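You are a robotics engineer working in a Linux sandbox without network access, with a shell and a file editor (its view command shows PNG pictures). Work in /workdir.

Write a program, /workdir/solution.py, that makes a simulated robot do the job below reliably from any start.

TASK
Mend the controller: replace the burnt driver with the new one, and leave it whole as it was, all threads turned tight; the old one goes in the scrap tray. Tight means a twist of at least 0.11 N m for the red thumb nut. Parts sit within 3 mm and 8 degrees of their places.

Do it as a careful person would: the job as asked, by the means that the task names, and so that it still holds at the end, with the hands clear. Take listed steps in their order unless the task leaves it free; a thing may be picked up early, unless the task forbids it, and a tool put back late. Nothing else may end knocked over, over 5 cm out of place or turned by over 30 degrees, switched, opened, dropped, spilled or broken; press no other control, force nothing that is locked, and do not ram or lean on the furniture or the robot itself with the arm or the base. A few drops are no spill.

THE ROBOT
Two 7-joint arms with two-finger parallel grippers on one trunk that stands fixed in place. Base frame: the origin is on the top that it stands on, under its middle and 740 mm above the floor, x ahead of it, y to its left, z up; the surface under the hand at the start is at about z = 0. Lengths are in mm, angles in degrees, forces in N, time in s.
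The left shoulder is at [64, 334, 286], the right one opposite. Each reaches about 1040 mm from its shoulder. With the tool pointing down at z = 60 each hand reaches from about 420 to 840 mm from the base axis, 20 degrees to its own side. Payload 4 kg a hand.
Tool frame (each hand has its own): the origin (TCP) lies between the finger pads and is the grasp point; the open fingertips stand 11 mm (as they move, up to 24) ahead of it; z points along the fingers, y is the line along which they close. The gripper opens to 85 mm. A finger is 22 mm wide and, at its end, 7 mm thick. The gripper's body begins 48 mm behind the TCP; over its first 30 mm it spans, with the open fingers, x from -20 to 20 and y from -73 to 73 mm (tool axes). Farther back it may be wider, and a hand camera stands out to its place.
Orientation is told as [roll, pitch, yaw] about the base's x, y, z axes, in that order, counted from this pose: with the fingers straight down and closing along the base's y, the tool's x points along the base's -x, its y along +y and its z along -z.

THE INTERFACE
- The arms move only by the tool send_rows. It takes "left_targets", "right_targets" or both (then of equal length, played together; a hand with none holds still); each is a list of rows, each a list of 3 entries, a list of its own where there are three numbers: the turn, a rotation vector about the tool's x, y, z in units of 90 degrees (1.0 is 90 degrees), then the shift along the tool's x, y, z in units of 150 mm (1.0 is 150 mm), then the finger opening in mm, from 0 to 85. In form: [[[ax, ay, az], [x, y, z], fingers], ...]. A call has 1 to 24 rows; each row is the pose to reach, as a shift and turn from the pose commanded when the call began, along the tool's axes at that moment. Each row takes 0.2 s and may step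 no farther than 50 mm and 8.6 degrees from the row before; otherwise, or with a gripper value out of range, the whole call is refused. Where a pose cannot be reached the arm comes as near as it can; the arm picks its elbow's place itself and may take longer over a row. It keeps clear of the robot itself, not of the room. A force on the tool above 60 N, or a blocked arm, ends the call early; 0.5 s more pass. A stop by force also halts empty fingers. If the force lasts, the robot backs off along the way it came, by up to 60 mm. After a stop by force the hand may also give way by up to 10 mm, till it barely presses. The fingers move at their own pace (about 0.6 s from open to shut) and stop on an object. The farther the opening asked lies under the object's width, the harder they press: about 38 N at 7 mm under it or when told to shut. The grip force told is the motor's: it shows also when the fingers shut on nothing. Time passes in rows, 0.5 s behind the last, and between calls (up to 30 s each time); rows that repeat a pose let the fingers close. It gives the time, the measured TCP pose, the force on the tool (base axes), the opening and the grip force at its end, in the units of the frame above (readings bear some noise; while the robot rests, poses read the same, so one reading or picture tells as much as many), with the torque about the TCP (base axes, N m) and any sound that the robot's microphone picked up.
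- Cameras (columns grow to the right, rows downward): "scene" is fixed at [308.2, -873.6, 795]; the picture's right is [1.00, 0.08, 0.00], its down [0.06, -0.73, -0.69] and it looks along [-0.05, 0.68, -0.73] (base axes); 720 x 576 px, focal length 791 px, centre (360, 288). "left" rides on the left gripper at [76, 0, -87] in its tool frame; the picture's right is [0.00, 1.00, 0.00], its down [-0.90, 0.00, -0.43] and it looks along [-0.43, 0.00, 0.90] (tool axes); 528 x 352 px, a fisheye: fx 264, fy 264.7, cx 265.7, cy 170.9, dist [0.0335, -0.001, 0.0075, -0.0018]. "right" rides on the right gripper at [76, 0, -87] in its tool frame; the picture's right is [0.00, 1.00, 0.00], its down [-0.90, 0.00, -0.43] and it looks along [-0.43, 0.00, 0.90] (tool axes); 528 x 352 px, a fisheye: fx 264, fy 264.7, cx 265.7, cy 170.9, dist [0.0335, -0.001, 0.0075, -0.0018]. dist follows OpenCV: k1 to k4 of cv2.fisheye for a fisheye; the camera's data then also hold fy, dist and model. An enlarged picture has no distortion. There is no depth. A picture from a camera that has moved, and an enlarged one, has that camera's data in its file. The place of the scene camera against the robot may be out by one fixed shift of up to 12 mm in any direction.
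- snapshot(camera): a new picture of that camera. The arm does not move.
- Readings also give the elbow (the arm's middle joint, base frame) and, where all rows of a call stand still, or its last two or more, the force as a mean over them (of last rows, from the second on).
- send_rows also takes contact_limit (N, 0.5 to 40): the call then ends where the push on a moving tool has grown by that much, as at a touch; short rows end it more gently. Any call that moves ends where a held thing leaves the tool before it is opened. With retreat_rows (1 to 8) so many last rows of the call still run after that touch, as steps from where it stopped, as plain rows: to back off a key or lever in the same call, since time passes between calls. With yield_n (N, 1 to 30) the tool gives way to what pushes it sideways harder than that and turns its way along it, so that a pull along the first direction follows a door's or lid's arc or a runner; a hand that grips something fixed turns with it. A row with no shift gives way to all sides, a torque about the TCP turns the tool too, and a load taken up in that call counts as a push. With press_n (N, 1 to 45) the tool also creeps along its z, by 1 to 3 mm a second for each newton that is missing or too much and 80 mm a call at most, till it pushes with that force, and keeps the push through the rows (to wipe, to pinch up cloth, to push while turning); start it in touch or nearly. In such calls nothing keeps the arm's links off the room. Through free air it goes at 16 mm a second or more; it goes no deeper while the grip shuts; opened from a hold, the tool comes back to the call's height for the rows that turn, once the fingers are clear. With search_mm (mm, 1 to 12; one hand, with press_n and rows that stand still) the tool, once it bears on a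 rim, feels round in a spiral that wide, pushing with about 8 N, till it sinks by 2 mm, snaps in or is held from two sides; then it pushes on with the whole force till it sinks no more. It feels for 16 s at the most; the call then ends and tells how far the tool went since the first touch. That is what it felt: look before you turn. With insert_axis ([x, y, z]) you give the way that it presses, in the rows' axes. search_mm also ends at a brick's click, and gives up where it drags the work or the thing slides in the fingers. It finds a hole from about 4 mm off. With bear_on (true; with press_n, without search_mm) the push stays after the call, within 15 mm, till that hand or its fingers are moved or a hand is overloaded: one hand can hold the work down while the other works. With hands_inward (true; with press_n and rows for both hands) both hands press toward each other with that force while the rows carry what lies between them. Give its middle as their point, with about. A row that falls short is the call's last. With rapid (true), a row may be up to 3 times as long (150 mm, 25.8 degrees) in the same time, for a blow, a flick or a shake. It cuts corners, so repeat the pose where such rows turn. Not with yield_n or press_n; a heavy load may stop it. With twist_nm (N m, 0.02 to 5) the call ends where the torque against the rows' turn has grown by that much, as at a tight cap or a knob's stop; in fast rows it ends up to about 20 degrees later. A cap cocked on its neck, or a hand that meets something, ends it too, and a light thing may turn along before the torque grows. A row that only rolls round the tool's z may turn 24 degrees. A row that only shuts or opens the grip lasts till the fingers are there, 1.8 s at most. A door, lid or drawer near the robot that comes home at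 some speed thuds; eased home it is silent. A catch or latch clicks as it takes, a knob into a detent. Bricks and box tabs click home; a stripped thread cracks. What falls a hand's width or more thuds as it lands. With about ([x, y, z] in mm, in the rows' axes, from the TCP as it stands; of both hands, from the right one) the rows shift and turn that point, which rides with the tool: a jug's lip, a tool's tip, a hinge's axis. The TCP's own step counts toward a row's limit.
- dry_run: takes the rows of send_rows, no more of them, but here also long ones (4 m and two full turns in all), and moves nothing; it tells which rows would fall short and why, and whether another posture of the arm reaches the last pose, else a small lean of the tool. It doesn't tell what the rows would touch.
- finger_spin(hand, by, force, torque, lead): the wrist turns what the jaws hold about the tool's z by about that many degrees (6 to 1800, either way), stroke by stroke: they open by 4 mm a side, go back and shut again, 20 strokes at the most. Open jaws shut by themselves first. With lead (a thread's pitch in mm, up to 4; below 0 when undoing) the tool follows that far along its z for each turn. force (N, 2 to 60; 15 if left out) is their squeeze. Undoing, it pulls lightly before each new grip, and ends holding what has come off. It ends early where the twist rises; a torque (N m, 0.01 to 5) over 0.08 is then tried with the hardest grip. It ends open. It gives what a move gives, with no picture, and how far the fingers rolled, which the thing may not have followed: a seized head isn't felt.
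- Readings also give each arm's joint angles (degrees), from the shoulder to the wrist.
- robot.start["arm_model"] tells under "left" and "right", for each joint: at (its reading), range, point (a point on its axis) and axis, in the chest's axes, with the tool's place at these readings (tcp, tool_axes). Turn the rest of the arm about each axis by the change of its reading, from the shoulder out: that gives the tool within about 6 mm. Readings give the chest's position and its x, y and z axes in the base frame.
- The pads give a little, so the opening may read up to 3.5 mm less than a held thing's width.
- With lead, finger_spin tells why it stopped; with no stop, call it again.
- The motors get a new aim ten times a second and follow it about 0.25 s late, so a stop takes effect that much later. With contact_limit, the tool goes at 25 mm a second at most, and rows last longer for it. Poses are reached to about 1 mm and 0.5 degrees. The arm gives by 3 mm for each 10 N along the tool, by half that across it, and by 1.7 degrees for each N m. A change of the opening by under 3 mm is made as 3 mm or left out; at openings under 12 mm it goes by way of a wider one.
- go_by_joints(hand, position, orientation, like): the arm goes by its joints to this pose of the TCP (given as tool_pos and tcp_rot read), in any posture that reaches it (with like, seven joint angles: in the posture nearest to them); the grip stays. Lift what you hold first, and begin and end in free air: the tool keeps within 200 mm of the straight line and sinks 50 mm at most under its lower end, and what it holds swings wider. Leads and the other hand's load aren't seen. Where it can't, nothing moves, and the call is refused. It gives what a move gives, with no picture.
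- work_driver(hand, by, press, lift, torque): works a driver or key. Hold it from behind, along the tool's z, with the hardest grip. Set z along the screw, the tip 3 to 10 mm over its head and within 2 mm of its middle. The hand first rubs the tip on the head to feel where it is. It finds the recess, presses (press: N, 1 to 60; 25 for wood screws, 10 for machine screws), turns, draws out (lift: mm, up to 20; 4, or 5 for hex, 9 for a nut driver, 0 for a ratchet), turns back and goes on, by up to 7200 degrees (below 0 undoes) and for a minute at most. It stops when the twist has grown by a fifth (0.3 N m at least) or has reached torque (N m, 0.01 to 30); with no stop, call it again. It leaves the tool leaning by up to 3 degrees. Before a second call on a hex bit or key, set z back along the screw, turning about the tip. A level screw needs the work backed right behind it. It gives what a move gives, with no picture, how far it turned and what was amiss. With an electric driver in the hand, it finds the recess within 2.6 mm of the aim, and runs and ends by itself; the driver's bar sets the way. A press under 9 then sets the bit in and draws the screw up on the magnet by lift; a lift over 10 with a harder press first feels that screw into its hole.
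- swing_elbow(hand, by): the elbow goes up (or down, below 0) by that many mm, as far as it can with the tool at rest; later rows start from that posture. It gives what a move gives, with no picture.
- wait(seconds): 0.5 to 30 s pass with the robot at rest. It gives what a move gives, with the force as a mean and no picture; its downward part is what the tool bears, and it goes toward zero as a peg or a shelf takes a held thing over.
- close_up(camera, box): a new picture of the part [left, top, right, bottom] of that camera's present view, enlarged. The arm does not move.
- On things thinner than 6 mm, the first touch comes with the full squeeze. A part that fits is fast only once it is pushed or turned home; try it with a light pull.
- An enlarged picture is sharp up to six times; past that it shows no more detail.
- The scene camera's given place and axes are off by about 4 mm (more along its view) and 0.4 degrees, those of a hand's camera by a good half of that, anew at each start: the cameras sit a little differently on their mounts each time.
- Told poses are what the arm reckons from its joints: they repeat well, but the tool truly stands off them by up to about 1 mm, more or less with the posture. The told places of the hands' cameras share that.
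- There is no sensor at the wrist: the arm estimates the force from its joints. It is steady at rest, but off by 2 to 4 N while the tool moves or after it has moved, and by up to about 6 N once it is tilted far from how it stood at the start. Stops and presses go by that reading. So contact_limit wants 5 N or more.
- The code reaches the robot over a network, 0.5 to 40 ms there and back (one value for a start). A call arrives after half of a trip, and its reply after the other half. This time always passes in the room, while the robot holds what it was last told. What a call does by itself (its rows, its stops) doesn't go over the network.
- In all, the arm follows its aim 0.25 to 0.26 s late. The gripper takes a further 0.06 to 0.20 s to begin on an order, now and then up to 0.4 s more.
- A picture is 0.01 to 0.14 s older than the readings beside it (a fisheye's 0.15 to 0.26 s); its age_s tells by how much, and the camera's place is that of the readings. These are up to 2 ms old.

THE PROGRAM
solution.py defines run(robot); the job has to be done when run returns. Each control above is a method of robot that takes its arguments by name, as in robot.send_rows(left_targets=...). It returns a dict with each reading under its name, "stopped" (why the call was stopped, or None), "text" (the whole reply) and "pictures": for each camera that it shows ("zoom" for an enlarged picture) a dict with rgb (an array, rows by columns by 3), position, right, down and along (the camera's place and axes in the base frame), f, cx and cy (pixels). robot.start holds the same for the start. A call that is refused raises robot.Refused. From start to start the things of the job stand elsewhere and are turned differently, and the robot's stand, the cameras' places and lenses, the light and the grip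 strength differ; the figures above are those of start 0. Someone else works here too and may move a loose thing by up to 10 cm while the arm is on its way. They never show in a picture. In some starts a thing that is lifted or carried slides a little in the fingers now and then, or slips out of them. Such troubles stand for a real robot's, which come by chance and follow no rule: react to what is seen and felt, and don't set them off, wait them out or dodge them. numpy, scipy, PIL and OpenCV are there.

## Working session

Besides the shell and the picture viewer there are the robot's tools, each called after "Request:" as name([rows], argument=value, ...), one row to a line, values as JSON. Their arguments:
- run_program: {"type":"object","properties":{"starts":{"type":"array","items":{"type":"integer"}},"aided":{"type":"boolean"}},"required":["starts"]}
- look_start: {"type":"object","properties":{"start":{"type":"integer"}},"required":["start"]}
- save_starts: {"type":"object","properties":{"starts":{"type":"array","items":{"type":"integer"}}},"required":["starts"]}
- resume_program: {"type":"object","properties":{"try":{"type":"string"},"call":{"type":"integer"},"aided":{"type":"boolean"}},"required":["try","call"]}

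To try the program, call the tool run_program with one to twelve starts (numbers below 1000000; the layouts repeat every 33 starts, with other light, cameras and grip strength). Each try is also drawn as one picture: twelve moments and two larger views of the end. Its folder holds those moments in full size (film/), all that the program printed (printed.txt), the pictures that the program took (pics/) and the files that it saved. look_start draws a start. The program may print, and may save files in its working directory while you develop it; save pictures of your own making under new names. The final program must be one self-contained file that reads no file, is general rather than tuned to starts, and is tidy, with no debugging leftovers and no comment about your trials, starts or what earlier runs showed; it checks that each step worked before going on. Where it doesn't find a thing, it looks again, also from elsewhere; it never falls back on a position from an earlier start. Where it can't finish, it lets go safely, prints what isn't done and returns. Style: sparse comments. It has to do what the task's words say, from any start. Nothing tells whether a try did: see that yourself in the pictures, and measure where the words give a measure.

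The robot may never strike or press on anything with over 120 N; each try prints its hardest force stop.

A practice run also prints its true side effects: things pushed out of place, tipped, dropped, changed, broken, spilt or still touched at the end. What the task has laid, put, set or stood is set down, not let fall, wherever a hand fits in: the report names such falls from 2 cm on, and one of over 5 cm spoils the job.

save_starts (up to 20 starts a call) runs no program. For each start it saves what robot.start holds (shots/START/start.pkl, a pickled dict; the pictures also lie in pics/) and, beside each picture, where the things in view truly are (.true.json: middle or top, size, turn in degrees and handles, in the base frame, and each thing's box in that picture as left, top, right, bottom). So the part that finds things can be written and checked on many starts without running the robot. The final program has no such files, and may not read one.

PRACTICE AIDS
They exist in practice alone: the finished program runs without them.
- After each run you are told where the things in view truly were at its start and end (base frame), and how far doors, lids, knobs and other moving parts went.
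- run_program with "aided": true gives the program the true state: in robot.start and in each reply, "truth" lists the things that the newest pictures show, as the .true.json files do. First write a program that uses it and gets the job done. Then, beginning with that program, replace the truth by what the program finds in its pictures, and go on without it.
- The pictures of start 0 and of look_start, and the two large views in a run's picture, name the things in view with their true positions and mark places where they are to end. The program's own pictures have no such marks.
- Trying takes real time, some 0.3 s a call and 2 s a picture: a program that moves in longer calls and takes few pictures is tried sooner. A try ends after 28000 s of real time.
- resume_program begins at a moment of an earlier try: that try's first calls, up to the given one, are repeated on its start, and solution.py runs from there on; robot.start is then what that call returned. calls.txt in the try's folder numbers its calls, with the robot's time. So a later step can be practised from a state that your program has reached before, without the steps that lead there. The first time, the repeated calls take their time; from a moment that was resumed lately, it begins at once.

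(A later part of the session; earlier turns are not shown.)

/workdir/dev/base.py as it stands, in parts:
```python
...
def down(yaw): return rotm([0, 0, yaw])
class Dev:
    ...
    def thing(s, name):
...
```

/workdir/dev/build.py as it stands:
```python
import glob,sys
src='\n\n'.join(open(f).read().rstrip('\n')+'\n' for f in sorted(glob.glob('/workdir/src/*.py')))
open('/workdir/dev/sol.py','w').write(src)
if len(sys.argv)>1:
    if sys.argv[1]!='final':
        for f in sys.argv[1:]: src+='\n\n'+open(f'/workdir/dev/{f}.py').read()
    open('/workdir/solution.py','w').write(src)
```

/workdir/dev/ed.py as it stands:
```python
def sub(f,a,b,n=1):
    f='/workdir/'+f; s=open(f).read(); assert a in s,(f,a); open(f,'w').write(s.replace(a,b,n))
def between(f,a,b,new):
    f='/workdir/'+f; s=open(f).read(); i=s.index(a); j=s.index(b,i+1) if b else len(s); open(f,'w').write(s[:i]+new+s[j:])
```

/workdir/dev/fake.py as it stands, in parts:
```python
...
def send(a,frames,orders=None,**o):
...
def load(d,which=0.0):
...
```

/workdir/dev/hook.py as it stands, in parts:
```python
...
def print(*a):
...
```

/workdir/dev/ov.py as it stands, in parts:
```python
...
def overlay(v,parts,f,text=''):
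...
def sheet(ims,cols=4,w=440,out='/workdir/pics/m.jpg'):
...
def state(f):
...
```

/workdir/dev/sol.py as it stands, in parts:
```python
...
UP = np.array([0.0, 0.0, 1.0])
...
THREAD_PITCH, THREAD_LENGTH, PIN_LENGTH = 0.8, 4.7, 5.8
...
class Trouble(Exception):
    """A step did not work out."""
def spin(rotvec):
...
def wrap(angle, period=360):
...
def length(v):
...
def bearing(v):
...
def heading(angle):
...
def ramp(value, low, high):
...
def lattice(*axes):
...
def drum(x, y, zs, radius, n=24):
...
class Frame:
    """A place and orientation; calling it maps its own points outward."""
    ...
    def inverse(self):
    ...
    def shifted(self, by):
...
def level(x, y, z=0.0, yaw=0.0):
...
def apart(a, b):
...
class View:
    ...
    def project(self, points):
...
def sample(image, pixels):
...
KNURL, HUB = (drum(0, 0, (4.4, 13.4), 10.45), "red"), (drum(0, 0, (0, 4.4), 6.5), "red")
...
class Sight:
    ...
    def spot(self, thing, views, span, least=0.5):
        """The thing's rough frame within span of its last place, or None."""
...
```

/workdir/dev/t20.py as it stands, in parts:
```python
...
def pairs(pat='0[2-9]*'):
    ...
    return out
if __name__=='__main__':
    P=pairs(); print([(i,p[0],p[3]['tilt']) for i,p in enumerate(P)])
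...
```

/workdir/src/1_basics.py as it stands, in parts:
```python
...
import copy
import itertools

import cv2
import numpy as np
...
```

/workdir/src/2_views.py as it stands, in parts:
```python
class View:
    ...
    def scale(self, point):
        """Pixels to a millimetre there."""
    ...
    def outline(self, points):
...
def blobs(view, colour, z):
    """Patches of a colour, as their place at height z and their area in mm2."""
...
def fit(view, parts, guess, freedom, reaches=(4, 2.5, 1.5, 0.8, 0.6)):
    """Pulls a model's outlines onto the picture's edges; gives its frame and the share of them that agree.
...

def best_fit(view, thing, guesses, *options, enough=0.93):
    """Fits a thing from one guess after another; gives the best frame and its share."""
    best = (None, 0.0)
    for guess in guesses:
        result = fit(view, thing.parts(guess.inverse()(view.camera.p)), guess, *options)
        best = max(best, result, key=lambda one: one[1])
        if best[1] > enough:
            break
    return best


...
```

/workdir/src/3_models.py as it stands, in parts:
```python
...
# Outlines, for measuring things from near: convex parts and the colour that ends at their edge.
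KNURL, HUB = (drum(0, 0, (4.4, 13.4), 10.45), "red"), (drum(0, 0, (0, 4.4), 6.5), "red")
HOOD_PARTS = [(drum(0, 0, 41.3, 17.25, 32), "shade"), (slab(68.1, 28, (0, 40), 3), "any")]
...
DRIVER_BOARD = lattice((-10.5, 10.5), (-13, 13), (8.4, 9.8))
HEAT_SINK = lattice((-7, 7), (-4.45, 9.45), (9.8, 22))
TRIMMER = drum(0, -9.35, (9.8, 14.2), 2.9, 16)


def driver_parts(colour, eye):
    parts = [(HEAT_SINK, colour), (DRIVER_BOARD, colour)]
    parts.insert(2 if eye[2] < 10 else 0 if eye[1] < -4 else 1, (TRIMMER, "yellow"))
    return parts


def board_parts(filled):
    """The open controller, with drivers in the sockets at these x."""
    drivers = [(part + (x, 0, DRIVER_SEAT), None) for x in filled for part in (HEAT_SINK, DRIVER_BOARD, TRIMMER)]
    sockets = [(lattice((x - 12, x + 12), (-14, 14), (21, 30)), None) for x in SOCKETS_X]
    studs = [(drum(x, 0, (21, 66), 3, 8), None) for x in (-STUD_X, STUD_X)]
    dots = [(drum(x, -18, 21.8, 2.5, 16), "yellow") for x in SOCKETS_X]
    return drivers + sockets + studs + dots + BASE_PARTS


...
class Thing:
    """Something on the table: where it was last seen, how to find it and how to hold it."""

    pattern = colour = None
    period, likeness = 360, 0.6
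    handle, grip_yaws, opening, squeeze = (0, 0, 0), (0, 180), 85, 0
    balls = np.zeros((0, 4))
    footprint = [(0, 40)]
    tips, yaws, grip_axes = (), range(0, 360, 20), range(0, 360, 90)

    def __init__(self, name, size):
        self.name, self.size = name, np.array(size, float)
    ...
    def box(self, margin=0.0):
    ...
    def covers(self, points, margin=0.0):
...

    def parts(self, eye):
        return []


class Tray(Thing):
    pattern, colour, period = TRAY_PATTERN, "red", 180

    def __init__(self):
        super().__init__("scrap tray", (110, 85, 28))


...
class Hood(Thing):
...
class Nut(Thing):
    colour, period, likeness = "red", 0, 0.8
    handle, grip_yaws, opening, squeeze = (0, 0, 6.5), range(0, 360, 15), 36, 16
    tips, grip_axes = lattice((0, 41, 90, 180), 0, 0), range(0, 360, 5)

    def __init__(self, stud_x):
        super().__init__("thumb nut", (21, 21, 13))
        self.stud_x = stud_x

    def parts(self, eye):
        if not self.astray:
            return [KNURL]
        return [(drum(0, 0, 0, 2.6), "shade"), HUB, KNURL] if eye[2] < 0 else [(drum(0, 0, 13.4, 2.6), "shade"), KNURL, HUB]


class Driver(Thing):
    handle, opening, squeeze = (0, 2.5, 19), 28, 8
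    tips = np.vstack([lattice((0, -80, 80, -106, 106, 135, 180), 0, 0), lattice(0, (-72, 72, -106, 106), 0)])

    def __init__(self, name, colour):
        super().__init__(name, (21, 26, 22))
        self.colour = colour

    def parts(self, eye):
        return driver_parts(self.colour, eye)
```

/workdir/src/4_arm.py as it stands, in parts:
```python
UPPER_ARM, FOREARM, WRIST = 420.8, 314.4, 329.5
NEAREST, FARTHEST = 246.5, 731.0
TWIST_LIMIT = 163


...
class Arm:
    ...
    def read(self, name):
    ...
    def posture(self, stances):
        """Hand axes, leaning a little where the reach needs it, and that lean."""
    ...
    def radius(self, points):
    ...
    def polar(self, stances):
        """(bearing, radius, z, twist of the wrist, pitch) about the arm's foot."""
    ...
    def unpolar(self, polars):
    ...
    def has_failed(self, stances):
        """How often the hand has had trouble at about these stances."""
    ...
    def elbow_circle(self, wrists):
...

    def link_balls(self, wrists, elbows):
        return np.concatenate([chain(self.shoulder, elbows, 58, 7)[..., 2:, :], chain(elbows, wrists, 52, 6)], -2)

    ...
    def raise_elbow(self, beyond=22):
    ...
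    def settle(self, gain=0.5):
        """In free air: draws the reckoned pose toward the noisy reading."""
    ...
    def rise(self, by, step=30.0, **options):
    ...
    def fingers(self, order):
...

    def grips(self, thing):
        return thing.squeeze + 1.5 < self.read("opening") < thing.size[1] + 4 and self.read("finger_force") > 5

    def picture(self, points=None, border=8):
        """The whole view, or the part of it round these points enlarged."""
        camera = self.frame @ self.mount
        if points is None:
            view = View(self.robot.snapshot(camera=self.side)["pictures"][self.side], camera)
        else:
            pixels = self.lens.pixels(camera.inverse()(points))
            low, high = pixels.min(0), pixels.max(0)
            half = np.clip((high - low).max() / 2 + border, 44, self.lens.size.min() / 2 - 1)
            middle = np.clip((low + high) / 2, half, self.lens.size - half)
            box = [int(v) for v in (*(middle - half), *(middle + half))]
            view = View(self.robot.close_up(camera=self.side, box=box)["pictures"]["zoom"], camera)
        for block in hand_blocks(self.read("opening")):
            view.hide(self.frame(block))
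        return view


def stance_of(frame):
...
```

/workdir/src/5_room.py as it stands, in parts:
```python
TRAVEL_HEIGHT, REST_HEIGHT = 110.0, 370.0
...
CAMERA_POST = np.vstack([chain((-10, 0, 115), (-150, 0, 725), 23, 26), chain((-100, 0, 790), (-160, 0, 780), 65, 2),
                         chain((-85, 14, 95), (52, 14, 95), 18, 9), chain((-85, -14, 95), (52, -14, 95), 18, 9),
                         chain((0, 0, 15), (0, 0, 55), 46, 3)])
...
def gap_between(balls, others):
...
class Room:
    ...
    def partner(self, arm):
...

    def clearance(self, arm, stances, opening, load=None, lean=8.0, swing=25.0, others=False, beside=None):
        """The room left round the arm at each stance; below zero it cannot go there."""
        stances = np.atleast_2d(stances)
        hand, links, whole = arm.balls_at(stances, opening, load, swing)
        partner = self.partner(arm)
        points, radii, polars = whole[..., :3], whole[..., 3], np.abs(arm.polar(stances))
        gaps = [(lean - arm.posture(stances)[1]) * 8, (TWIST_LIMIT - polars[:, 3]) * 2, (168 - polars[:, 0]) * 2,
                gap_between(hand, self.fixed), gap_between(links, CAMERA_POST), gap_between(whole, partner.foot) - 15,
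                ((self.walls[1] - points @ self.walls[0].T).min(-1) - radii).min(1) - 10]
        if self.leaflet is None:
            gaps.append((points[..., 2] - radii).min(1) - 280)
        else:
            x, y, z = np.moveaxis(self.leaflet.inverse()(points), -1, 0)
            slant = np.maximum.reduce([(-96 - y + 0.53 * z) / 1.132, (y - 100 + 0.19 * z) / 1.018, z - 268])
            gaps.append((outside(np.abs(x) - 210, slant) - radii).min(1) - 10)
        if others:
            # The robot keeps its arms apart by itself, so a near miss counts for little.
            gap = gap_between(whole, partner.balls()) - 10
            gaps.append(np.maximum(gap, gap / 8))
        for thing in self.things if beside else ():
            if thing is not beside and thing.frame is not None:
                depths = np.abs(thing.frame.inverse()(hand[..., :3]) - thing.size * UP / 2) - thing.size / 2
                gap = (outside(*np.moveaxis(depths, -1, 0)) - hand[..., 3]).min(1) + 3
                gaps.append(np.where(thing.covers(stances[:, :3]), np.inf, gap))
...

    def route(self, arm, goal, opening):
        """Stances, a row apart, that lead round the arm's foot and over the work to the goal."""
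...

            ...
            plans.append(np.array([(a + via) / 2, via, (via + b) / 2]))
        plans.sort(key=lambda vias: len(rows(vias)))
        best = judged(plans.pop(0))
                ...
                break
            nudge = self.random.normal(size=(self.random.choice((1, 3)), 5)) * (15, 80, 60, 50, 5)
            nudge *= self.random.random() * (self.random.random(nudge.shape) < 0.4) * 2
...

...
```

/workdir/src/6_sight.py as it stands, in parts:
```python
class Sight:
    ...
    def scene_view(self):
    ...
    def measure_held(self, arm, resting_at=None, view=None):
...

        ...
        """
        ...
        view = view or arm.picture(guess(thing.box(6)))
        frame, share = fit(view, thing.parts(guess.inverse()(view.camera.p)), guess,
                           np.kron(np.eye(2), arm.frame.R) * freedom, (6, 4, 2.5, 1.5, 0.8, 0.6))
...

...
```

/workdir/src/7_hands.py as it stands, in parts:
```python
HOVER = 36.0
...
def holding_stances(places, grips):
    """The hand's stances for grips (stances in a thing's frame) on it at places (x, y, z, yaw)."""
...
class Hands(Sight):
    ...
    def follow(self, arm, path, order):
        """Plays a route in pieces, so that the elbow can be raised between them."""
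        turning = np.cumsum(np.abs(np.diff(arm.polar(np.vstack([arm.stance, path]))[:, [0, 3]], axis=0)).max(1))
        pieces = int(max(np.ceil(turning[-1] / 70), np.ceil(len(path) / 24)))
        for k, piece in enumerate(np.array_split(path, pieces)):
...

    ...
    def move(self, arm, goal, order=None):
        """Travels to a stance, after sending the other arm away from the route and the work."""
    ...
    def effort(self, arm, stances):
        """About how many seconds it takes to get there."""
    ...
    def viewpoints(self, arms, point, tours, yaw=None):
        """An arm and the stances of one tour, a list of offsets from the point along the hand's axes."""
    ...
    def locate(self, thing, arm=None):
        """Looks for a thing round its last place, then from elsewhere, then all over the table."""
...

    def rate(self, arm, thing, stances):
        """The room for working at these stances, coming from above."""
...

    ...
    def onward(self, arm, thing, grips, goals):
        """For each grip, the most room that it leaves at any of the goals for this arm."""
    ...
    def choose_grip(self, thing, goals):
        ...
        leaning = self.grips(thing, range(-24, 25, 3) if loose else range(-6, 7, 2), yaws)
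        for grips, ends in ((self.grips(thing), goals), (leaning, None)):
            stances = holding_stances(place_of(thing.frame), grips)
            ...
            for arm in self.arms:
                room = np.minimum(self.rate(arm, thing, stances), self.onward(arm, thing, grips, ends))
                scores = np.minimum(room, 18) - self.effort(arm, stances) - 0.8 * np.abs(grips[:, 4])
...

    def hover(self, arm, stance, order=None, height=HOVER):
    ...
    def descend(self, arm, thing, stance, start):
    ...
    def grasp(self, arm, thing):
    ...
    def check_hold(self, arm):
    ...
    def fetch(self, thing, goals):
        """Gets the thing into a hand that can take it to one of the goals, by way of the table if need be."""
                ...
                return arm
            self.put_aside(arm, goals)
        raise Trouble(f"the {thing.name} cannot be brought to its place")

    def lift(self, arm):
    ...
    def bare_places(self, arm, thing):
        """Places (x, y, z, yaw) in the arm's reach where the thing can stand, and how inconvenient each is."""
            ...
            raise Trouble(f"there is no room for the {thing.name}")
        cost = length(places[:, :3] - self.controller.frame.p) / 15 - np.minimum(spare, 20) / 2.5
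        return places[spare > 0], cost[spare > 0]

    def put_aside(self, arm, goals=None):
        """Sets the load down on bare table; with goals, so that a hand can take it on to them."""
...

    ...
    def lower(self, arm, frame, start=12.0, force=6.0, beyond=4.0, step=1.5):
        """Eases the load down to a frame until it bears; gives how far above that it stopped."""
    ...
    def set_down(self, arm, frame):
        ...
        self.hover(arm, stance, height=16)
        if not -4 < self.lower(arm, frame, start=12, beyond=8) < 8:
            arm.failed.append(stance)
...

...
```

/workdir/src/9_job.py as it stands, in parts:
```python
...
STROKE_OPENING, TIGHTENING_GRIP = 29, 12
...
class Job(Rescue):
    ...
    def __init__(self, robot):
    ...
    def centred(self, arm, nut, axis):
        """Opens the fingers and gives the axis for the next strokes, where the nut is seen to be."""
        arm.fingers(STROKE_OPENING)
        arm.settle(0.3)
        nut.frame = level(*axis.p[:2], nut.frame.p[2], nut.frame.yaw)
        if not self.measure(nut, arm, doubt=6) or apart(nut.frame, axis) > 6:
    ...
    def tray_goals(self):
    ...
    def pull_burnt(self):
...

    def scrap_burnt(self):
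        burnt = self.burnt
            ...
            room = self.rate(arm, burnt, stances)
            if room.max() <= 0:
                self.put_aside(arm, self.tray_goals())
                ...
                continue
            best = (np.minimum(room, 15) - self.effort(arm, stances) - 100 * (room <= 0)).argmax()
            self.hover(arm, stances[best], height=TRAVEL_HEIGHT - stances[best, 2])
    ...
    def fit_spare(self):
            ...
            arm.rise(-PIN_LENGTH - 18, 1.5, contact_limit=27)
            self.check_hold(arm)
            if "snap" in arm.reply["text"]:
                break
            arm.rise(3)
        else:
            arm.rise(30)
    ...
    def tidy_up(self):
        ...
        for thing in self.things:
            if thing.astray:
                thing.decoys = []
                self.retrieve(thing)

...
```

```bash
cd /workdir/dev && cat > e1.py <<'E'
from ed import *
R='src/5_room.py'; H='src/7_hands.py'; J='src/9_job.py'; A='src/4_arm.py'
sub(R,'''        plans.sort(key''','''        for z, early, late in itertools.product((200, REST_HEIGHT), (-25, 0, 25), (-25, 0, 25)):
            vias = np.linspace(lifted(a, z), lifted(b, z), 4)
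            vias[:, :2] = (a[0] + early, a[1]), (a[0] + early, 230), (b[0] + late, 230), (b[0] + late, b[1])
            plans.append(vias)
        plans.sort(key''')
sub(R,'choice((1, 3))','choice((1, len(vias)))')
sub(R,'lean=8.0, swing=25.0, others=False, beside=None):','lean=8.0, swing=25.0, others=False, beside=None, slack=0):')
between(R,'        points, radii, polars =','                ((self.walls','''        points, radii = whole[..., :3], whole[..., 3]
        gaps = [(lean + slack - arm.posture(stances)[1]) * 8, 2 * arm.joint_room(stances),
                gap_between(hand, self.fixed), gap_between(links, CAMERA_POST),
                gap_between(whole, partner.foot) - 15 + slack,
''')
sub(A,'''    def link_balls(''','''    def joint_room(self, stances):
        """How far the joints stay from their limits, and the wrist from flipping over, with the elbow up."""
        R = self.posture(stances)[0]
        wrists = stances[:, :3] + WRIST * R[:, :, 2]
        middle, top, aside = self.elbow_circle(wrists)
        forearm = (middle + top - wrists) / FOREARM
        hinge = np.cross(forearm, R[:, :, 2])
        bend = np.degrees(np.arctan2(length(hinge), (forearm * R[:, :, 2]).sum(1)))
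        downward = np.degrees((hinge * aside).sum(1) / length(aside))
        twist = wrap(bearing(np.einsum("ni,nij->nj", hinge, R)) + 90)
        swivel = bearing(wrists - self.shoulder)
        return np.min([168 - np.abs(swivel), 115 - bend, 163 - np.abs(twist), downward - 0.4 * np.abs(stances[:, 4])], 0)

    def link_balls(''')
sub(A,'TWIST_LIMIT = 163\n','')
sub(H,'''        turning = np.cumsum(np.abs(np.diff(arm.polar(np.vstack([arm.stance, path]))[:, [0, 3]], axis=0)).max(1))
        pieces = int(max(np.ceil(turning[-1] / 70), np.ceil(len(path) / 24)))''','''        turning = np.abs(np.diff(arm.polar(np.vstack([arm.stance, path])), axis=0) * (1, 0, 0, 1, 1.5)).max(1).sum()
        pieces = int(max(np.ceil(turning / 70), np.ceil(len(path) / 24)))''')
sub(H,'''            self.check_hold(arm)
            arm.raise_elbow(10 if''','''            self.check_hold(arm)
            if length(arm.read("wrist_force")) > 18:
                arm.rise(HOVER)
                break
            arm.raise_elbow(10 if''')
between(H,'    def rate(','    def grips(','''    def rate(self, arm, thing, stances, slack=0):
        """The room for working at these stances, coming from above."""
        beside = thing if stances[:, 2].max() < 30 else None
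        lifted = np.column_stack([stances[:, :2], np.full(len(stances), TRAVEL_HEIGHT), stances[:, 3:]])
        low = self.room.clearance(arm, stances, thing.opening, thing, lean=2.5, beside=beside, slack=slack)
        high = self.room.clearance(arm, lifted, thing.opening, thing, slack=slack)
        return np.minimum(low, high) - 30 * arm.has_failed(stances)

''')
sub(H,'for grips, ends in ((self.grips(thing), goals), (leaning, None)):','for grips, ends, slack in ((self.grips(thing), goals, 0), *((leaning, None, slack) for slack in (0, 7, 15))):')
sub(H,'self.rate(arm, thing, stances), self.onward','self.rate(arm, thing, stances, slack), self.onward')
sub(H,'''np.minimum(spare, 20) / 2.5
''','''np.minimum(spare, 20) / 2.5
        cost += sum(10 * ramp(one.radius(places), 240, 140) for one in self.arms)
''')
sub(J,'''        arm.fingers(STROKE_OPENING)
        arm.settle(0.3)
''','''        # After letting go, the arm springs back to its aim only once it moves.
        arm.send([arm.frame, arm.frame.shifted(UP), arm.frame], [STROKE_OPENING] * 3)
        arm.settle(0.3)
''')
E
python3 e1.py && python3 build.py && cat > t22.py <<'E'
from fake import *
import re
j=state('/workdir/runs/027_start0/route_164.pkl'); side,goal,op=j.fail; arm=j.arms[0]; t=time.time(); p=j.room.route(arm,goal,op); print(len(p),time.time()-t,j.room.clearance(arm,p,op).min())
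for z in (6,60,110,370): print(z,arm.joint_room(arm.unpolar(np.array([(0,r,z,0,0) for r in (200,230,260,350,450,530,600,700,730)],float))))
for p in (-42,50):
  for tw in (0,45,90,135): print(p,tw,arm.joint_room(arm.unpolar(np.array([(0,r,12,tw,p) for r in (260,350,400,450,500,550,600,650,700)],float))).round())
print(arm.joint_room(arm.unpolar(np.array([(0,500,60,t,0) for t in (-170,-150,150,170)],float))))
E
python3 t22.py
```

```text
59 2.2712595462799072 8.037177455128187
6 [11.57  7.08  7.99 19.8  30.99 39.19 46.   41.09 28.31]
60 [21.71 18.65 21.26 28.97 37.35 43.9  49.43 34.85 25.06]
110 [30.58 31.37 32.46 36.92 42.91 47.99 48.99 27.56 22.71]
370 [23.41 24.74 25.65 26.02 22.18 14.87 -0.83 19.95 27.86]
-42 0 [37. 32. 24. 14. -2. -6.  0.  8. 15.]
-42 45 [31. 35. 34. 27. 18.  4.  1.  8. 15.]
-42 90 [12. 15. 17. 19. 21. 23. 25. 27. 20.]
-42 135 [-16. -30. -28. -25. -22. -18. -13.  -9.  -4.]
50 0 [-31. -52. -63. -70. -73. -68. -63. -56. -50.]
50 45 [-18. -31. -31. -30. -29. -26. -23. -19. -15.]
50 90 [-13.  -2.   4.  10.  17.  19.  20.  20.  17.]
50 135 [-8. -2.  2.  6.  5. -6. -0.  6. 12.]
[-7. 13. 13. -7.]
```

```bash
cd /workdir/dev && cat > e2.py <<'E'
from ed import *
M='src/3_models.py'; V='src/2_views.py'; H='src/7_hands.py'
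sub(H,'if not -4 < self.lower(arm, frame, start=12, beyond=8) < 8:','''sag = arm.load.size[2] - arm.load.handle[2]
        if not -6 < self.lower(arm, frame, beyond=10) < sag + 6:''')
sub(M,'KNURL, HUB = (drum(0, 0, (4.4, 13.4), 10.45), "red"), (drum(0, 0, (0, 4.4), 6.5), "red")','KNURL, HUB = (drum(0, 0, (3.4, 13.4), 10.45), "red"), (drum(0, 0, (0, 3.4), 6.5), "red")')
between(M,'def driver_parts','def board_parts','''def driver_parts(colour, eye):
    parts = [(HEAT_SINK, colour), (DRIVER_BOARD, colour)]
    parts.insert(2 if eye[2] < 10 else 0 if eye[1] < -4 else 1, (TRIMMER, "yellow"))
    return HEADERS + parts if eye[2] < 30 else parts


''')
sub(M,'TRIMMER = drum(0, -9.35, (9.8, 14.2), 2.9, 16)\n','''TRIMMER = drum(0, -9.35, (9.8, 14.2), 2.9, 16)
HEADERS = [(lattice((x - 1.3, x + 1.3), (-10.2, 10.2), (PIN_LENGTH, 8.4)), "dark") for x in (-7.6, 7.6)]
''')
sub(V,'def best_fit','''def cover(view, thing, frame):
    """The area in mm2 where the thing would show its colour and does, less that where it does not."""
    canvas = np.zeros_like(view.clear)
    for points, colour in thing.parts(frame.inverse()(view.camera.p))[::-1]:
        cv2.fillConvexPoly(canvas, view.outline(frame(points)).astype(np.int32), float(colour == thing.colour))
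    return (canvas * (2 * view.colour(thing.colour) - 1)).sum() / view.scale(frame.p) ** 2


def best_fit''')
E
python3 e2.py; python3 build.py; cat > t23.py <<'E'
from t20 import *
import time
from multiprocessing import Pool
def corners(t): return np.vstack([p for p,_ in t.parts(-UP)]+[(0,0,0)])
def pose(thing,views,spot):
    out=[]
    for tip in thing.tips:
        for yaw in thing.yaws:
            R=spin((yaw+spot.yaw)*UP)@spin(tip); c=R@thing.middle
            f=Frame(spot.p-(c[0],c[1],(corners(thing)@R[2]).min()),R); sc=[]
            for v,fr in zip(views,((4,4,.05,0,0,10),(.5,.5,2,0,0,2))):
                f,sh=fit(v,thing.parts(f.inverse()(v.camera.p)),f,fr,(4,2,1,.6)); sc+=[sh,cover(v,thing,f)/300 if thing.colour else 0]
            out.append((sum(sc),sc,f,tip))
    return sorted(out,key=lambda o:-o[0])
P=pairs()
def one(i):
    k,A,B,t=P[i]; thing={'thumb':Nut(0),'new':Driver('d','purple'),'hood':Hood(),'burnt':Driver('b','dark')}[k]; thing.astray=True; t0=time.process_time()
    sp=level(*t['centre'][:2],0,t['yaw']+3)
    if thing.colour: sp=level(*min(blobs(A,thing.colour,thing.middle[2]),key=lambda b:length(b[0]-t['centre'])+1000*(b[1]<100))[0][:2],0,7)
    o=pose(thing,(A,B),sp); b=o[0]; z=b[2].R[:,2]; alt=[x for x in o if x[2].R[:,2]@z<.8][:1] or [b]; a=alt[0]
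    return f"{i} {k} true t{t['tilt']} y{t['yaw']} got {b[3]} y{b[2].yaw:.0f} err {b[2](thing.size*UP/2)-t['centre']} {np.array(b[1])} margin {b[0]-a[0]:.2f} {a[3]} {time.process_time()-t0:.1f}s",b[2]
if __name__=='__main__':
    with Pool() as p: r=p.map(one,range(len(P)))
    print('\n'.join(x[0].replace('  ',' ') for i,x in enumerate(r) if i not in range(1,5) and i not in range(6,11))); pickle.dump([(x[1].p,x[1].R) for x in r],open('/tmp/poses.pkl','wb'))
E
nproc; python3 t23.py
```

```text
2
0 thumb true t180 y115.0 got [0. 0. 0.] y87 err [-0.78 0.48 -2.92] [1.  1.22 0.94 1.19] margin 0.18 [180.  0.  0.] 4.7s
5 thumb true t90 y150.0 got [90. 0. 0.] y150 err [ 0.12 -0.35 1.6 ] [0.84 0.9 0.61 0.86] margin 0.56 [90. 0. 0.] 4.9s
11 thumb true t180 y22.0 got [0. 0. 0.] y127 err [-0.63 -0.86 -0.87] [1.  1.17 0.88 1.06] margin 0.07 [180.  0.  0.] 4.7s
12 thumb true t90 y-30.0 got [90. 0. 0.] y150 err [-0.18 -0.02 0.45] [0.84 0.9 0.69 0.9 ] margin 0.62 [90. 0. 0.] 4.7s
13 thumb true t180 y-19.0 got [180.  0.  0.] y47 err [-1.44 -0.26 -0.23] [1.  1.08 1.  1. ] margin 0.01 [0. 0. 0.] 4.6s
14 thumb true t180 y17.0 got [0. 0. 0.] y7 err [-0.54 -0.08 -2.32] [1.  1.16 1.  1.08] margin 0.18 [180.  0.  0.] 4.8s
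15 thumb true t180 y50.0 got [180.  0.  0.] y-53 err [ 0.34 -0.66 1.12] [1.  1.09 1.  0.97] margin 0.00 [0. 0. 0.] 4.7s
16 thumb true t180 y80.0 got [180.  0.  0.] y-73 err [-0.74 -1.08 -0.26] [1.  1.07 1.  1.03] margin 0.09 [0. 0. 0.] 4.6s
17 thumb true t180 y33.0 got [180.  0.  0.] y167 err [0.8 0.25 0.5 ] [1.  1.08 0.83 1.15] margin 0.17 [0. 0. 0.] 4.7s
18 new true t0 y49.0 got [0. 0. 0.] y49 err [ 1.21 -0.8 -0.45] [0.98 1.88 0.98 1.63] margin 2.12 [ 0. -72.  0.] 8.8s
19 new true t180 y-143.0 got [180.  0.  0.] y-143 err [-0.61 -0.32 -2.95] [0.96 1.37 0.73 1.02] margin 1.12 [0. 0. 0.] 8.0s
20 new true t106 y20.0 got [  0. -106.  0.] y20 err [-1.47 -0.99 -5.49] [0.88 0.77 0.62 0.86] margin 1.50 [ 0. 106.  0.] 8.2s
21 thumb true t0 y-67.0 got [0. 0. 0.] y5 err [ 1.39 -0.88 -5.75] [1.  1.26 1.  1.32] margin 0.61 [180.  0.  0.] 4.6s
22 thumb true t90 y16.0 got [90. 0. 0.] y-166 err [ 1.48 -3.  -7.11] [0.81 0.93 0.82 1.13] margin 1.27 [90. 0. 0.] 4.8s
23 thumb true t90 y40.0 got [90. 0. 0.] y40 err [ 0.74 -2.43 -3.39] [0.81 0.87 0.73 1. ] margin 0.49 [90. 0. 0.] 4.5s
24 thumb true t0 y-48.0 got [0. 0. 0.] y-133 err [ 0.51 1.72 -2.22] [1.  1.26 1.  1.25] margin 0.75 [180.  0.  0.] 4.6s
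25 thumb true t180 y32.0 got [180.  0.  0.] y-33 err [-0.22 -0.24 0.68] [1.  1.07 1.  1.04] margin 0.11 [0. 0. 0.] 4.6s
26 thumb true t180 y37.0 got [180.  0.  0.] y146 err [ 0.06 0.1 -2.44] [1.  1.09 1.  1.1 ] margin 0.19 [0. 0. 0.] 4.8s
27 thumb true t180 y29.0 got [180.  0.  0.] y166 err [ 0.93 0.24 -5.46] [1.  1.08 1.  1.13] margin 0.24 [0. 0. 0.] 5.3s
28 new true t106 y52.0 got [ 0. 106.  0.] y52 err [-0.29 1.53 -2.99] [0.85 0.69 0.75 0.75] margin 1.66 [-106.  0.  0.] 8.8s
29 new true t0 y121.0 got [0. 0. 0.] y121 err [0.51 1.27 1.37] [0.97 1.76 0.94 1.38] margin 1.58 [ 0. 72. 0.] 8.4s
30 new true t106 y-87.0 got [ 0. 106.  0.] y-86 err [-0.32 -1.56 -5.07] [0.78 0.66 0.71 0.63] margin 1.81 [-106.  0.  0.] 8.6s
31 new true t106 y-1.0 got [-106.  0.  0.] y-0 err [-0.66 -0.72 -1.28] [ 0.53 -0.05 0.59 0.29] margin 0.91 [-80.  0.  0.] 8.7s
32 new true t0 y31.0 got [0. 0. 0.] y31 err [ 0.25 -0.59 -5.98] [0.97 1.2 0.98 1.53] margin 1.78 [ 0. 72. 0.] 8.5s
33 new true t106 y116.0 got [  0. -106.  0.] y115 err [ 0.97 0.63 -1.5 ] [0.66 0.65 0.81 0.81] margin 1.50 [ 0. 106.  0.] 8.1s
34 thumb true t180 y54.0 got [180.  0.  0.] y-71 err [-0.6 -0.61 -0.92] [1.  1.05 1.  1.07] margin 0.08 [0. 0. 0.] 4.7s
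35 thumb true t90 y169.0 got [90. 0. 0.] y169 err [-0.84 -1.8 -3.27] [0.84 0.91 0.27 0.57] margin 0.32 [90. 0. 0.] 4.9s
36 thumb true t90 y-1.0 got [90. 0. 0.] y180 err [0.88 0.13 0.28] [0.83 0.88 0.66 0.94] margin 0.63 [90. 0. 0.] 5.1s
37 thumb true t90 y8.0 got [90. 0. 0.] y-172 err [-0.49 -0.26 -0.57] [0.83 0.9 0.85 0.9 ] margin 0.82 [90. 0. 0.] 5.3s
38 thumb true t0 y84.0 got [0. 0. 0.] y167 err [-0.53 -0.45 -4.53] [1.  1.22 1.  1.25] margin 0.60 [180.  0.  0.] 4.9s
39 hood true t0 y-79.0 got [0. 0. 0.] y-79 err [-0.88 -0.36 0.84] [0.98 0.  0.96 0. ] margin 1.42 [-30. -24.  0.] 2.1s
```

```bash
cd /workdir/dev && cat > e3.py <<'E'
from ed import *
M='src/3_models.py'; V='src/2_views.py'; H='src/7_hands.py'; A='src/4_arm.py'; J='src/9_job.py'
between(V,'def cover','def best_fit','''def cover(view, thing, frame):
    """How well the picture shows the thing's colour, and darkness in its holes, where it would in that frame."""
    canvas, labels = np.zeros_like(view.clear), {thing.colour: 1, "shade": 2}
    for points, colour in thing.parts(frame.inverse()(view.camera.p))[::-1]:
        cv2.fillConvexPoly(canvas, view.outline(frame(points)).astype(np.int32), labels.get(colour, 3))
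    area = (2 * view.colour(thing.colour or "pale")[canvas == 1] - 1).sum() / view.scale(frame.p) ** 2
    shade = view.colour("shade")
    return area / 300 + (2 * (shade[canvas == 2].mean() - shade[canvas > 0].mean()) if (canvas == 2).any() else 0)


''')
sub(A,'''        camera = self.frame @ self.mount
        if points is None:''','''        time.sleep(PICTURE_AGE)
        camera = self.frame @ self.mount
        if points is None:''')
sub(A,'NEAREST, FARTHEST = 246.5, 731.0\n','NEAREST, FARTHEST = 246.5, 731.0\nPICTURE_AGE = 0.26\n')
sub('src/1_basics.py','import itertools\n','import itertools\nimport time\n')
E
python3 e3.py; python3 build.py; sed -i 's/cover(v,thing,f)\/300 if thing.colour else 0/cover(v,thing,f)/; s/r=p.map(one,range(len(P)))/r=p.map(one,[i for i in range(len(P)) if P[i][0]!="new"])/; s/ if i not in range(1,5) and i not in range(6,11)//' t23.py; python3 t23.py | sed 's/err.*margin/margin/; s/ y[-0-9.]* got/ got/'
```

```text
0 thumb true t180 got [0. 0. 0.] y67 margin 0.05 [180.  0.  0.] 4.9s
1 thumb true t180 got [180.  0.  0.] y-173 margin 0.05 [0. 0. 0.] 5.0s
2 thumb true t180 got [180.  0.  0.] y107 margin 0.05 [0. 0. 0.] 4.8s
3 thumb true t180 got [180.  0.  0.] y-73 margin 0.06 [0. 0. 0.] 4.9s
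4 thumb true t180 got [0. 0. 0.] y86 margin 0.04 [180.  0.  0.] 4.9s
5 thumb true t90 got [90. 0. 0.] y150 margin 1.67 [90. 0. 0.] 5.0s
6 thumb true t180 got [180.  0.  0.] y147 margin 0.02 [0. 0. 0.] 4.9s
7 thumb true t180 got [180.  0.  0.] y-12 margin 0.01 [0. 0. 0.] 5.0s
8 thumb true t180 got [180.  0.  0.] y87 margin 0.05 [0. 0. 0.] 4.9s
9 thumb true t180 got [180.  0.  0.] y-73 margin 0.04 [0. 0. 0.] 4.9s
10 thumb true t180 got [180.  0.  0.] y87 margin 0.00 [0. 0. 0.] 4.9s
11 thumb true t180 got [180.  0.  0.] y27 margin 0.07 [0. 0. 0.] 5.4s
12 thumb true t90 got [90. 0. 0.] y150 margin 1.87 [90. 0. 0.] 5.1s
13 thumb true t180 got [180.  0.  0.] y47 margin 0.10 [0. 0. 0.] 5.3s
14 thumb true t180 got [0. 0. 0.] y7 margin 0.05 [180.  0.  0.] 5.0s
15 thumb true t180 got [180.  0.  0.] y-53 margin 0.18 [0. 0. 0.] 4.8s
16 thumb true t180 got [180.  0.  0.] y-73 margin 0.04 [0. 0. 0.] 5.1s
17 thumb true t180 got [180.  0.  0.] y167 margin 0.16 [0. 0. 0.] 4.9s
21 thumb true t0 got [0. 0. 0.] y5 margin 1.44 [180.  0.  0.] 4.9s
22 thumb true t90 got [90. 0. 0.] y-166 margin 1.22 [90. 0. 0.] 5.0s
23 thumb true t90 got [90. 0. 0.] y40 margin 1.35 [90. 0. 0.] 4.9s
24 thumb true t0 got [0. 0. 0.] y-133 margin 0.87 [180.  0.  0.] 5.1s
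25 thumb true t180 got [180.  0.  0.] y-33 margin 0.05 [0. 0. 0.] 4.8s
26 thumb true t180 got [180.  0.  0.] y168 margin 0.04 [0. 0. 0.] 4.9s
27 thumb true t180 got [180.  0.  0.] y166 margin 0.16 [0. 0. 0.] 4.9s
34 thumb true t180 got [180.  0.  0.] y-71 margin 0.08 [0. 0. 0.] 4.8s
35 thumb true t90 got [90. 0. 0.] y133 margin 0.12 [90. 0. 0.] 4.7s
36 thumb true t90 got [90. 0. 0.] y180 margin 1.40 [90. 0. 0.] 4.8s
37 thumb true t90 got [90. 0. 0.] y-171 margin 2.10 [90. 0. 0.] 5.0s
38 thumb true t0 got [0. 0. 0.] y167 margin 1.19 [180.  0.  0.] 4.8s
39 hood true t0 got [0. 0. 0.] y-79 margin 3.04 [-30. 24.  0.] 2.2s
```

```bash
cd /workdir/dev && cat > t24.py <<'E'
from t23 import *
ims=[]
for i in (14,21,36):
    k,A,B,t=P[i]; thing=Nut(0); thing.astray=True; thing.yaws=[0] if i!=36 else [180]
    o=pose(thing,(A,B),level(*t['centre'][:2]))
    for s,sc,f,tip in o:
        if tip[0] in ((0,180) if i!=36 else (90,)):
          for v in ((B,) if i!=36 else (A,B)):
            im=overlay(v,thing.parts(f.inverse()(v.camera.p)),f); u=v.project(f(thing.middle)); h=int(17*v.scale(f.p)); im=cv2.resize(cv2.getRectSubPix(im,(2*h,2*h),tuple(u)),(400,400)); cv2.putText(im,f'{i} {tip[0]} {np.round(sc,2)}',(3,16),0,.55,(255,255,0),1); ims.append(im)
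sheet(ims,3,400)
E
python3 t24.py
```

```text
(no output)
```

View /workdir/pics/m.jpg

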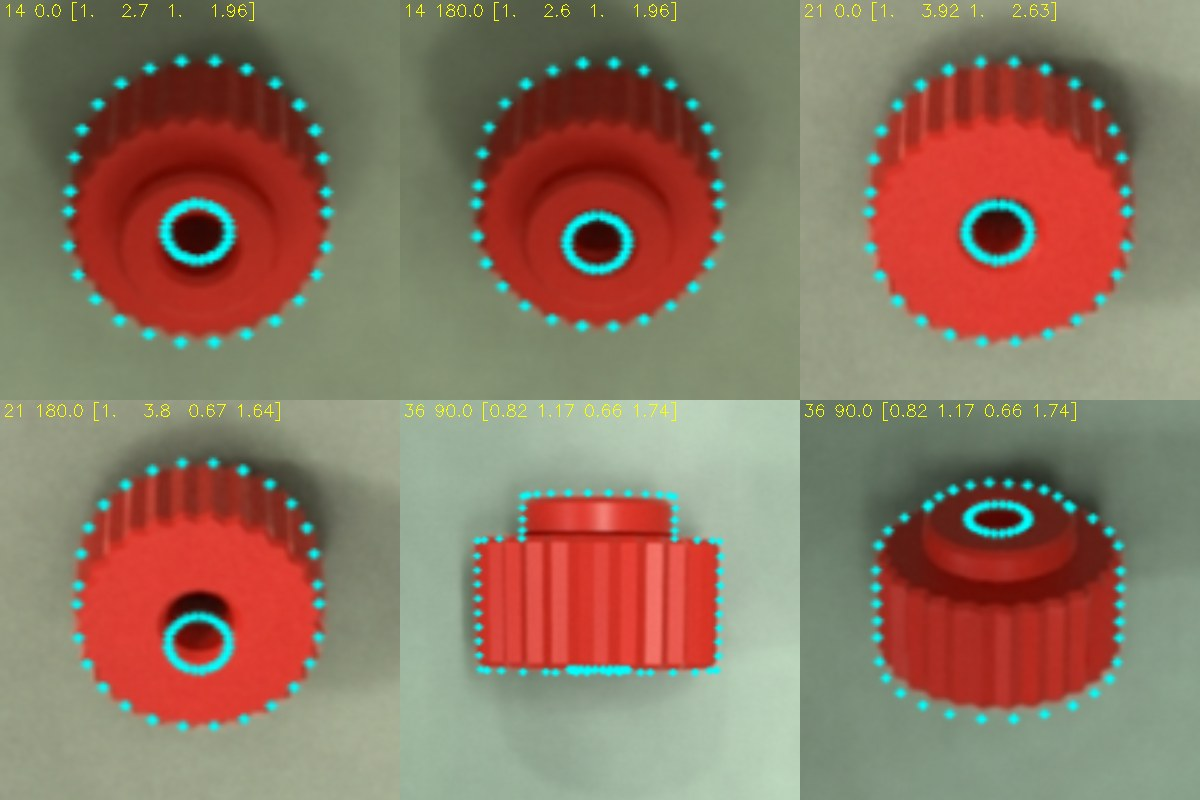

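```bash
cd /workdir/dev && cat > t24.py <<'E'
from t23 import *
FACE=np.stack([drum(0,0,13.4,r) for r in np.arange(4.5,8.6,.5)],1)
def rough(v,f): return sample(v.colour('light'),v.project(f(FACE))).std(1).mean()
for tl in (0,180):
  R=[]
  for k,A,B,t in P:
    if k=='thumb' and t['tilt']==tl:
        f=level(*t['centre'][:2]); r=[]
        for v,fr in zip((A,B),((4,4,.05,0,0,10),(.5,.5,2,0,0,2))):
            f,_=fit(v,[KNURL],f,fr); r.append(rough(v,f))
        R.append(r)
  print(tl,(np.array(R).T*100).round(1))
R=[]
for f in glob.glob('/workdir/runs/02[347]*/v/*_thumb.pkl')[::4]:
    v=lv(f)
    if v.k['ok'] and v.k['hand'].p[2]-v.k['frame'].p[2]>30: R.append(rough(v,v.k['frame']))
print(len(R),np.percentile(R,[0,50,90,100])*100)
E
python3 t24.py
```

```text
0 [[0.5 0.4 0.7]
 [0.4 0.3 0.4]]
180 [[4.7 4.3 4.2 4.3 4.4 4.6 4.5 4.3 4.3 4.8 4.7 4.7 4.5 4.3 4.4 4.6 4.4 4.3 4.2 4.7]
 [4.6 5.5 7.1 7.6 5.9 7.3 6.2 7.9 8.2 7.5 7.  6.6 6.8 8.9 7.2 8.1 7.4 6.5 6.8 3.7]]
36 [0.46 1.2  1.77 4.47]
```

```bash
cd /workdir/dev && cat > ../src/8_rescue.py <<'E'
PITCH_RANGE = (-42, 50)
FINGERTIPS = lattice((-11, 11), 0, -4)


class Rescue(Hands):
    """Picks up a part that has fallen, however it lies, and stands it upright on bare table."""

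    def inspect(self, thing):
        """Looks from above and from aslant to find how high the thing lies, then how it is turned."""
        rough, views, sightings = thing.frame, [], []
        arm, stances = self.viewpoints(self.arms, rough.p, [[(76, 0), (-45, 0)]])
        for stance in stances:
            self.move(arm, stance, 85)
            views.append(arm.picture(np.vstack([level(*rough.p[:2], z)(thing.box(12)) for z in (0, 56)])))
        for z in range(0, 64, 8):
            thing.frame = level(*rough.p[:2], z, rough.yaw)
            above, aslant = (self.spot(thing, [view], 60, least=0.2) for view in views)
            if above:
                sightings.append((apart(above, aslant) if aslant else 12 + z, above))
        thing.frame = rough
        if sightings:
            frame, share = lie_of(thing, views, min(sightings, key=lambda sighting: sighting[0])[1])
            if share > 0.45:
                thing.frame = frame
                return True
        arm.failed.append(stances[0])
        return False

    def seek(self, thing):
        """Finds a fallen thing, passing over what only looks like it."""
        thing.decoys = []
        for _ in range(4):
            thing.frame = level(*thing.frame.p[:2], 0, thing.frame.yaw)
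            self.locate(thing, min(self.arms, key=lambda arm: apart(arm.frame, thing.frame)))
            if self.inspect(thing):
                return
            thing.decoys.append(thing.frame)
        raise Trouble(f"the {thing.name} cannot be made out")

    def pick_fallen(self, thing, goals=None):
        """Grips a thing as it lies, so that it will be set down more upright unless it is bound for goals."""
        choices = []
        for arm in self.arms:
            useless = self.onward(arm, thing, self.grips(thing), goals).max() <= 0
            for stance, pitch in tipped_grips(thing):
                room = self.rate(arm, thing, stance[None])[0]
                if pitch == stance[4] or room > 4 and goals is None:
                    cost = self.effort(arm, stance[None])[0] / 3 + 15 * useless + 25 * (pitch == stance[4])
                    choices.append((min(room, 18) - cost, arm, stance, pitch))
        _, arm, stance, pitch = max(choices, key=lambda choice: choice[0])
        self.hover(arm, stance, min(thing.size[1] * 1.2 + 12, 85), height=1.5 * thing.size[2] + 15)
        self.descend(arm, thing, stance, thing.size[2] + 9)
        self.grasp(arm, thing)
        self.lift(arm)
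        # From here on the load counts as upright at the final pitch, with its foot at the lowest point.
        upright = Frame(thing.held(thing.middle), spin((0, -pitch, 0)))
        lowest = upright.inverse()(np.vstack([thing.held(thing.corners), FINGERTIPS]))[:, 2].min()
        thing.held = upright @ Frame(lowest * UP)
        return arm

    def retrieve(self, thing):
        flips = [(arm, lattice(0, 0, 12, yaw, PITCH_RANGE)) for arm in self.arms for yaw in (0, 180)]
        for _ in range(8):
            self.seek(thing)
            frame = thing.frame
            others = [other for other in self.things if other is not thing and other.frame]
            free = not any(other.covers(frame.p) or thing.covers(other.frame.p) for other in others)
            if free and frame.tilt < 4 and frame.p[2] < 5:
                thing.frame, thing.astray, thing.decoys = level(*frame.p[:2], 0, frame.yaw), False, []
                return
            self.put_aside(self.pick_fallen(thing), flips if frame.tilt > 35 else None)
        raise Trouble(f"the {thing.name} cannot be stood up again")


def lie_of(thing, views, place):
    """Tries every way that a thing can lie on a place; gives the best frame and its share in the first view."""
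    flat = place.p[2] == 0 and not thing.pattern
    lean, results = 0 if flat else 6, []
    for tip, yaw in itertools.product(thing.tips, thing.yaws):
        R = spin((place.yaw + yaw) * UP) @ spin(tip)
        guess = Frame(place.p - (*(R @ thing.middle)[:2], (thing.corners @ R[2]).min()), R)
        first, share = fit(views[0], thing.parts_in(views[0], guess), guess, (4, 4, 0.05, lean, lean, 10))
        second, more = fit(views[1], thing.parts_in(views[1], first), first, (0.5, 0.5, 3, lean, lean, 2))
        score = share + more + cover(views[0], thing, first) + cover(views[1], thing, second)
        results.append((score, first if flat else second, share))
    return max(results, key=lambda result: result[0])[1:]


def tipped_grips(thing):
    """Stances that grip a thing as it lies, each with the pitch of the hand at which to set it down."""
    frame = thing.frame
    centre, floor = frame(thing.middle), max(frame(thing.corners)[:, 2].min(), 0)
    across = heading(np.array(thing.grip_axes)) @ frame.R.T
    for axis in across[np.abs(across[:, 2]) < np.abs(across[:, 2]).min() + 0.1]:
        yaw = bearing(axis) - 90
        tipped = np.degrees(np.arctan2(frame.R[:, 2] @ heading(yaw), frame.R[2, 2]))
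        for turn in (0, -tipped, tipped) if abs(tipped) > 170 else (0, tipped):
            pitch = np.clip(turn if abs(turn) < 30 else turn * 0.56, *PITCH_RANGE)
            sine, cosine = np.sin(np.radians(pitch)), np.cos(np.radians(pitch))
            x, y, z = centre - 3.2 * sine * heading(yaw) - 4 * cosine * UP
            lowest = floor + 1.2 + 4 * cosine + 11 * abs(sine)
            yield np.array([x, y, max(z, lowest), yaw, pitch]), np.clip(pitch - turn, *PITCH_RANGE)
E
cat > e4.py <<'E'
from ed import *
M='src/3_models.py'; V='src/2_views.py'; H='src/7_hands.py'; A='src/4_arm.py'; J='src/9_job.py'; S='src/6_sight.py'
between(V,'def cover','def best_fit','''def cover(view, thing, frame):
    """How well the picture shows the thing's colour, and its plain face if any, where that frame puts them."""
    canvas = np.zeros_like(view.clear)
    for points, colour in thing.parts_in(view, frame)[::-1]:
        cv2.fillConvexPoly(canvas, view.outline(frame(points)).astype(np.int32), float(colour == thing.colour))
    score = (canvas * (2 * view.colour(thing.colour or "pale") - 1)).sum() / view.scale(frame.p) ** 2 / 300
    if thing.plain_face is not None and frame.tilt < 20:
        score += 1 - 2 * ramp(np.median(sample(view.colour("light"), view.project(frame(thing.plain_face))).std(1)), 0.01, 0.035)
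    return score


''')
sub(V,'thing.parts(guess.inverse()(view.camera.p))','thing.parts_in(view, guess)')
sub(S,'thing.parts(guess.inverse()(view.camera.p))','thing.parts_in(view, guess)')
sub(M,'pattern = colour = None','pattern = colour = plain_face = None')
sub(M,'''    def parts(self, eye):
        return []
''','''    def parts(self, eye):
        return []

    def parts_in(self, view, frame):
        return self.parts(frame.inverse()(view.camera.p))

    @property
    def corners(self):
        return np.vstack([points for points, _ in self.parts(-UP)] + [(0, 0, 0)])
''')
between(M,'    tips, grip_axes = lattice((0, 41, 90, 180)','    def __init__(self, stud_x)','''    tips, grip_axes = lattice((0, 41, 90, 180), 0, 0), range(0, 360, 10)
    plain_face = np.stack([drum(0, 0, 13.4, radius) for radius in np.arange(4.5, 8.6, 0.5)], 1)

''')
between(M,'        if not self.astray:\n            return [KNURL]','\n\nclass Driver','        return [KNURL, HUB] if self.astray else [KNURL]\n')
sub(M,'KNURL, HUB = (drum(0, 0, (3.4, 13.4), 10.45), "red"), (drum(0, 0, (0, 3.4), 6.5), "red")','KNURL, HUB = (drum(0, 0, (3.8, 13.4), 10.45), "red"), (drum(0, 0, (0.2, 3.8), 6.5), "red")')
between(H,'    def put_aside(','        if room.max() <= 0:','''    def takers(self, thing, goals):
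        """The arms and grips with which the thing can be taken on to the goals."""
        grips = self.grips(thing)
        return [(arm, [grip]) for arm in self.arms
                for grip in grips[self.onward(arm, thing, grips, goals) > 0][::len(grips) // 4 or 1]]

    def put_aside(self, arm, takers=None):
        """Sets the load down on bare table; with takers, where one of them has room for all its grips."""
        thing = arm.load
        self.scene_view()
        places, cost = self.bare_places(arm, thing)
        stances = holding_stances(places, stance_of(thing.held.inverse()))
        room = self.rate(arm, thing, stances)
        if takers is not None:
            rooms = [np.min([self.rate(taker, thing, holding_stances(places, grip)) for grip in grips], 0)
                     for taker, grips in takers]
            room = np.minimum(room, np.max(rooms or [0 * room], 0))
''')
sub(H,'self.put_aside(arm, goals)','self.put_aside(arm, self.takers(thing, goals))')
between(J,'    def scrap_burnt','            best = (np.minimum(room, 15)','''    def take_burnt(self):
        if self.socket_x in self.controller.filled:
            return self.pull_burnt()
        if self.burnt.astray:
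            self.seek(self.burnt)
            return self.pick_fallen(self.burnt, self.tray_goals())
        return self.fetch(self.burnt, self.tray_goals())

    def scrap_burnt(self):
        burnt, arm = self.burnt, self.take_burnt()
        for _ in range(6):
            places = self.tray_goals()[arm]
            stances = holding_stances(places, stance_of(burnt.held.inverse()))
            room = self.rate(arm, burnt, stances)
            if room.max() <= 0:
                self.put_aside(arm, self.takers(burnt, self.tray_goals()))
                arm = self.take_burnt()
                continue
''')
sub(J,'''            if thing.astray:
                thing.decoys = []
                self.retrieve(thing)''','''            if thing.astray and thing is not self.burnt:
                self.retrieve(thing)''')
E
python3 e4.py; python3 build.py; grep -n "slipped\|def lift" -A6 ../src/7_hands.py | head -40
```

```text
240:            raise Trouble(f"the {thing.name} slipped out")
241-
242-    def fetch(self, thing, goals):
243-        """Gets the thing into a hand that can take it to one of the goals, by way of the table if need be."""
244-        for _ in range(4):
245-            arm, grip, serves = self.approach(thing, lambda: self.choose_grip(thing, goals))
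246-            self.go_down_to(arm, thing, grip)
--
254:    def lift(self, arm):
255-        thing = arm.load
256-        if thing.frame.p[2] > 8 and arm.rise(24, 3, contact_limit=30) and arm.grips(thing):
257-            self.let_go(arm, thing.frame)
258-            raise Trouble(f"the {thing.name} does not come loose")
259-        self.check_hold(arm)
260-
```

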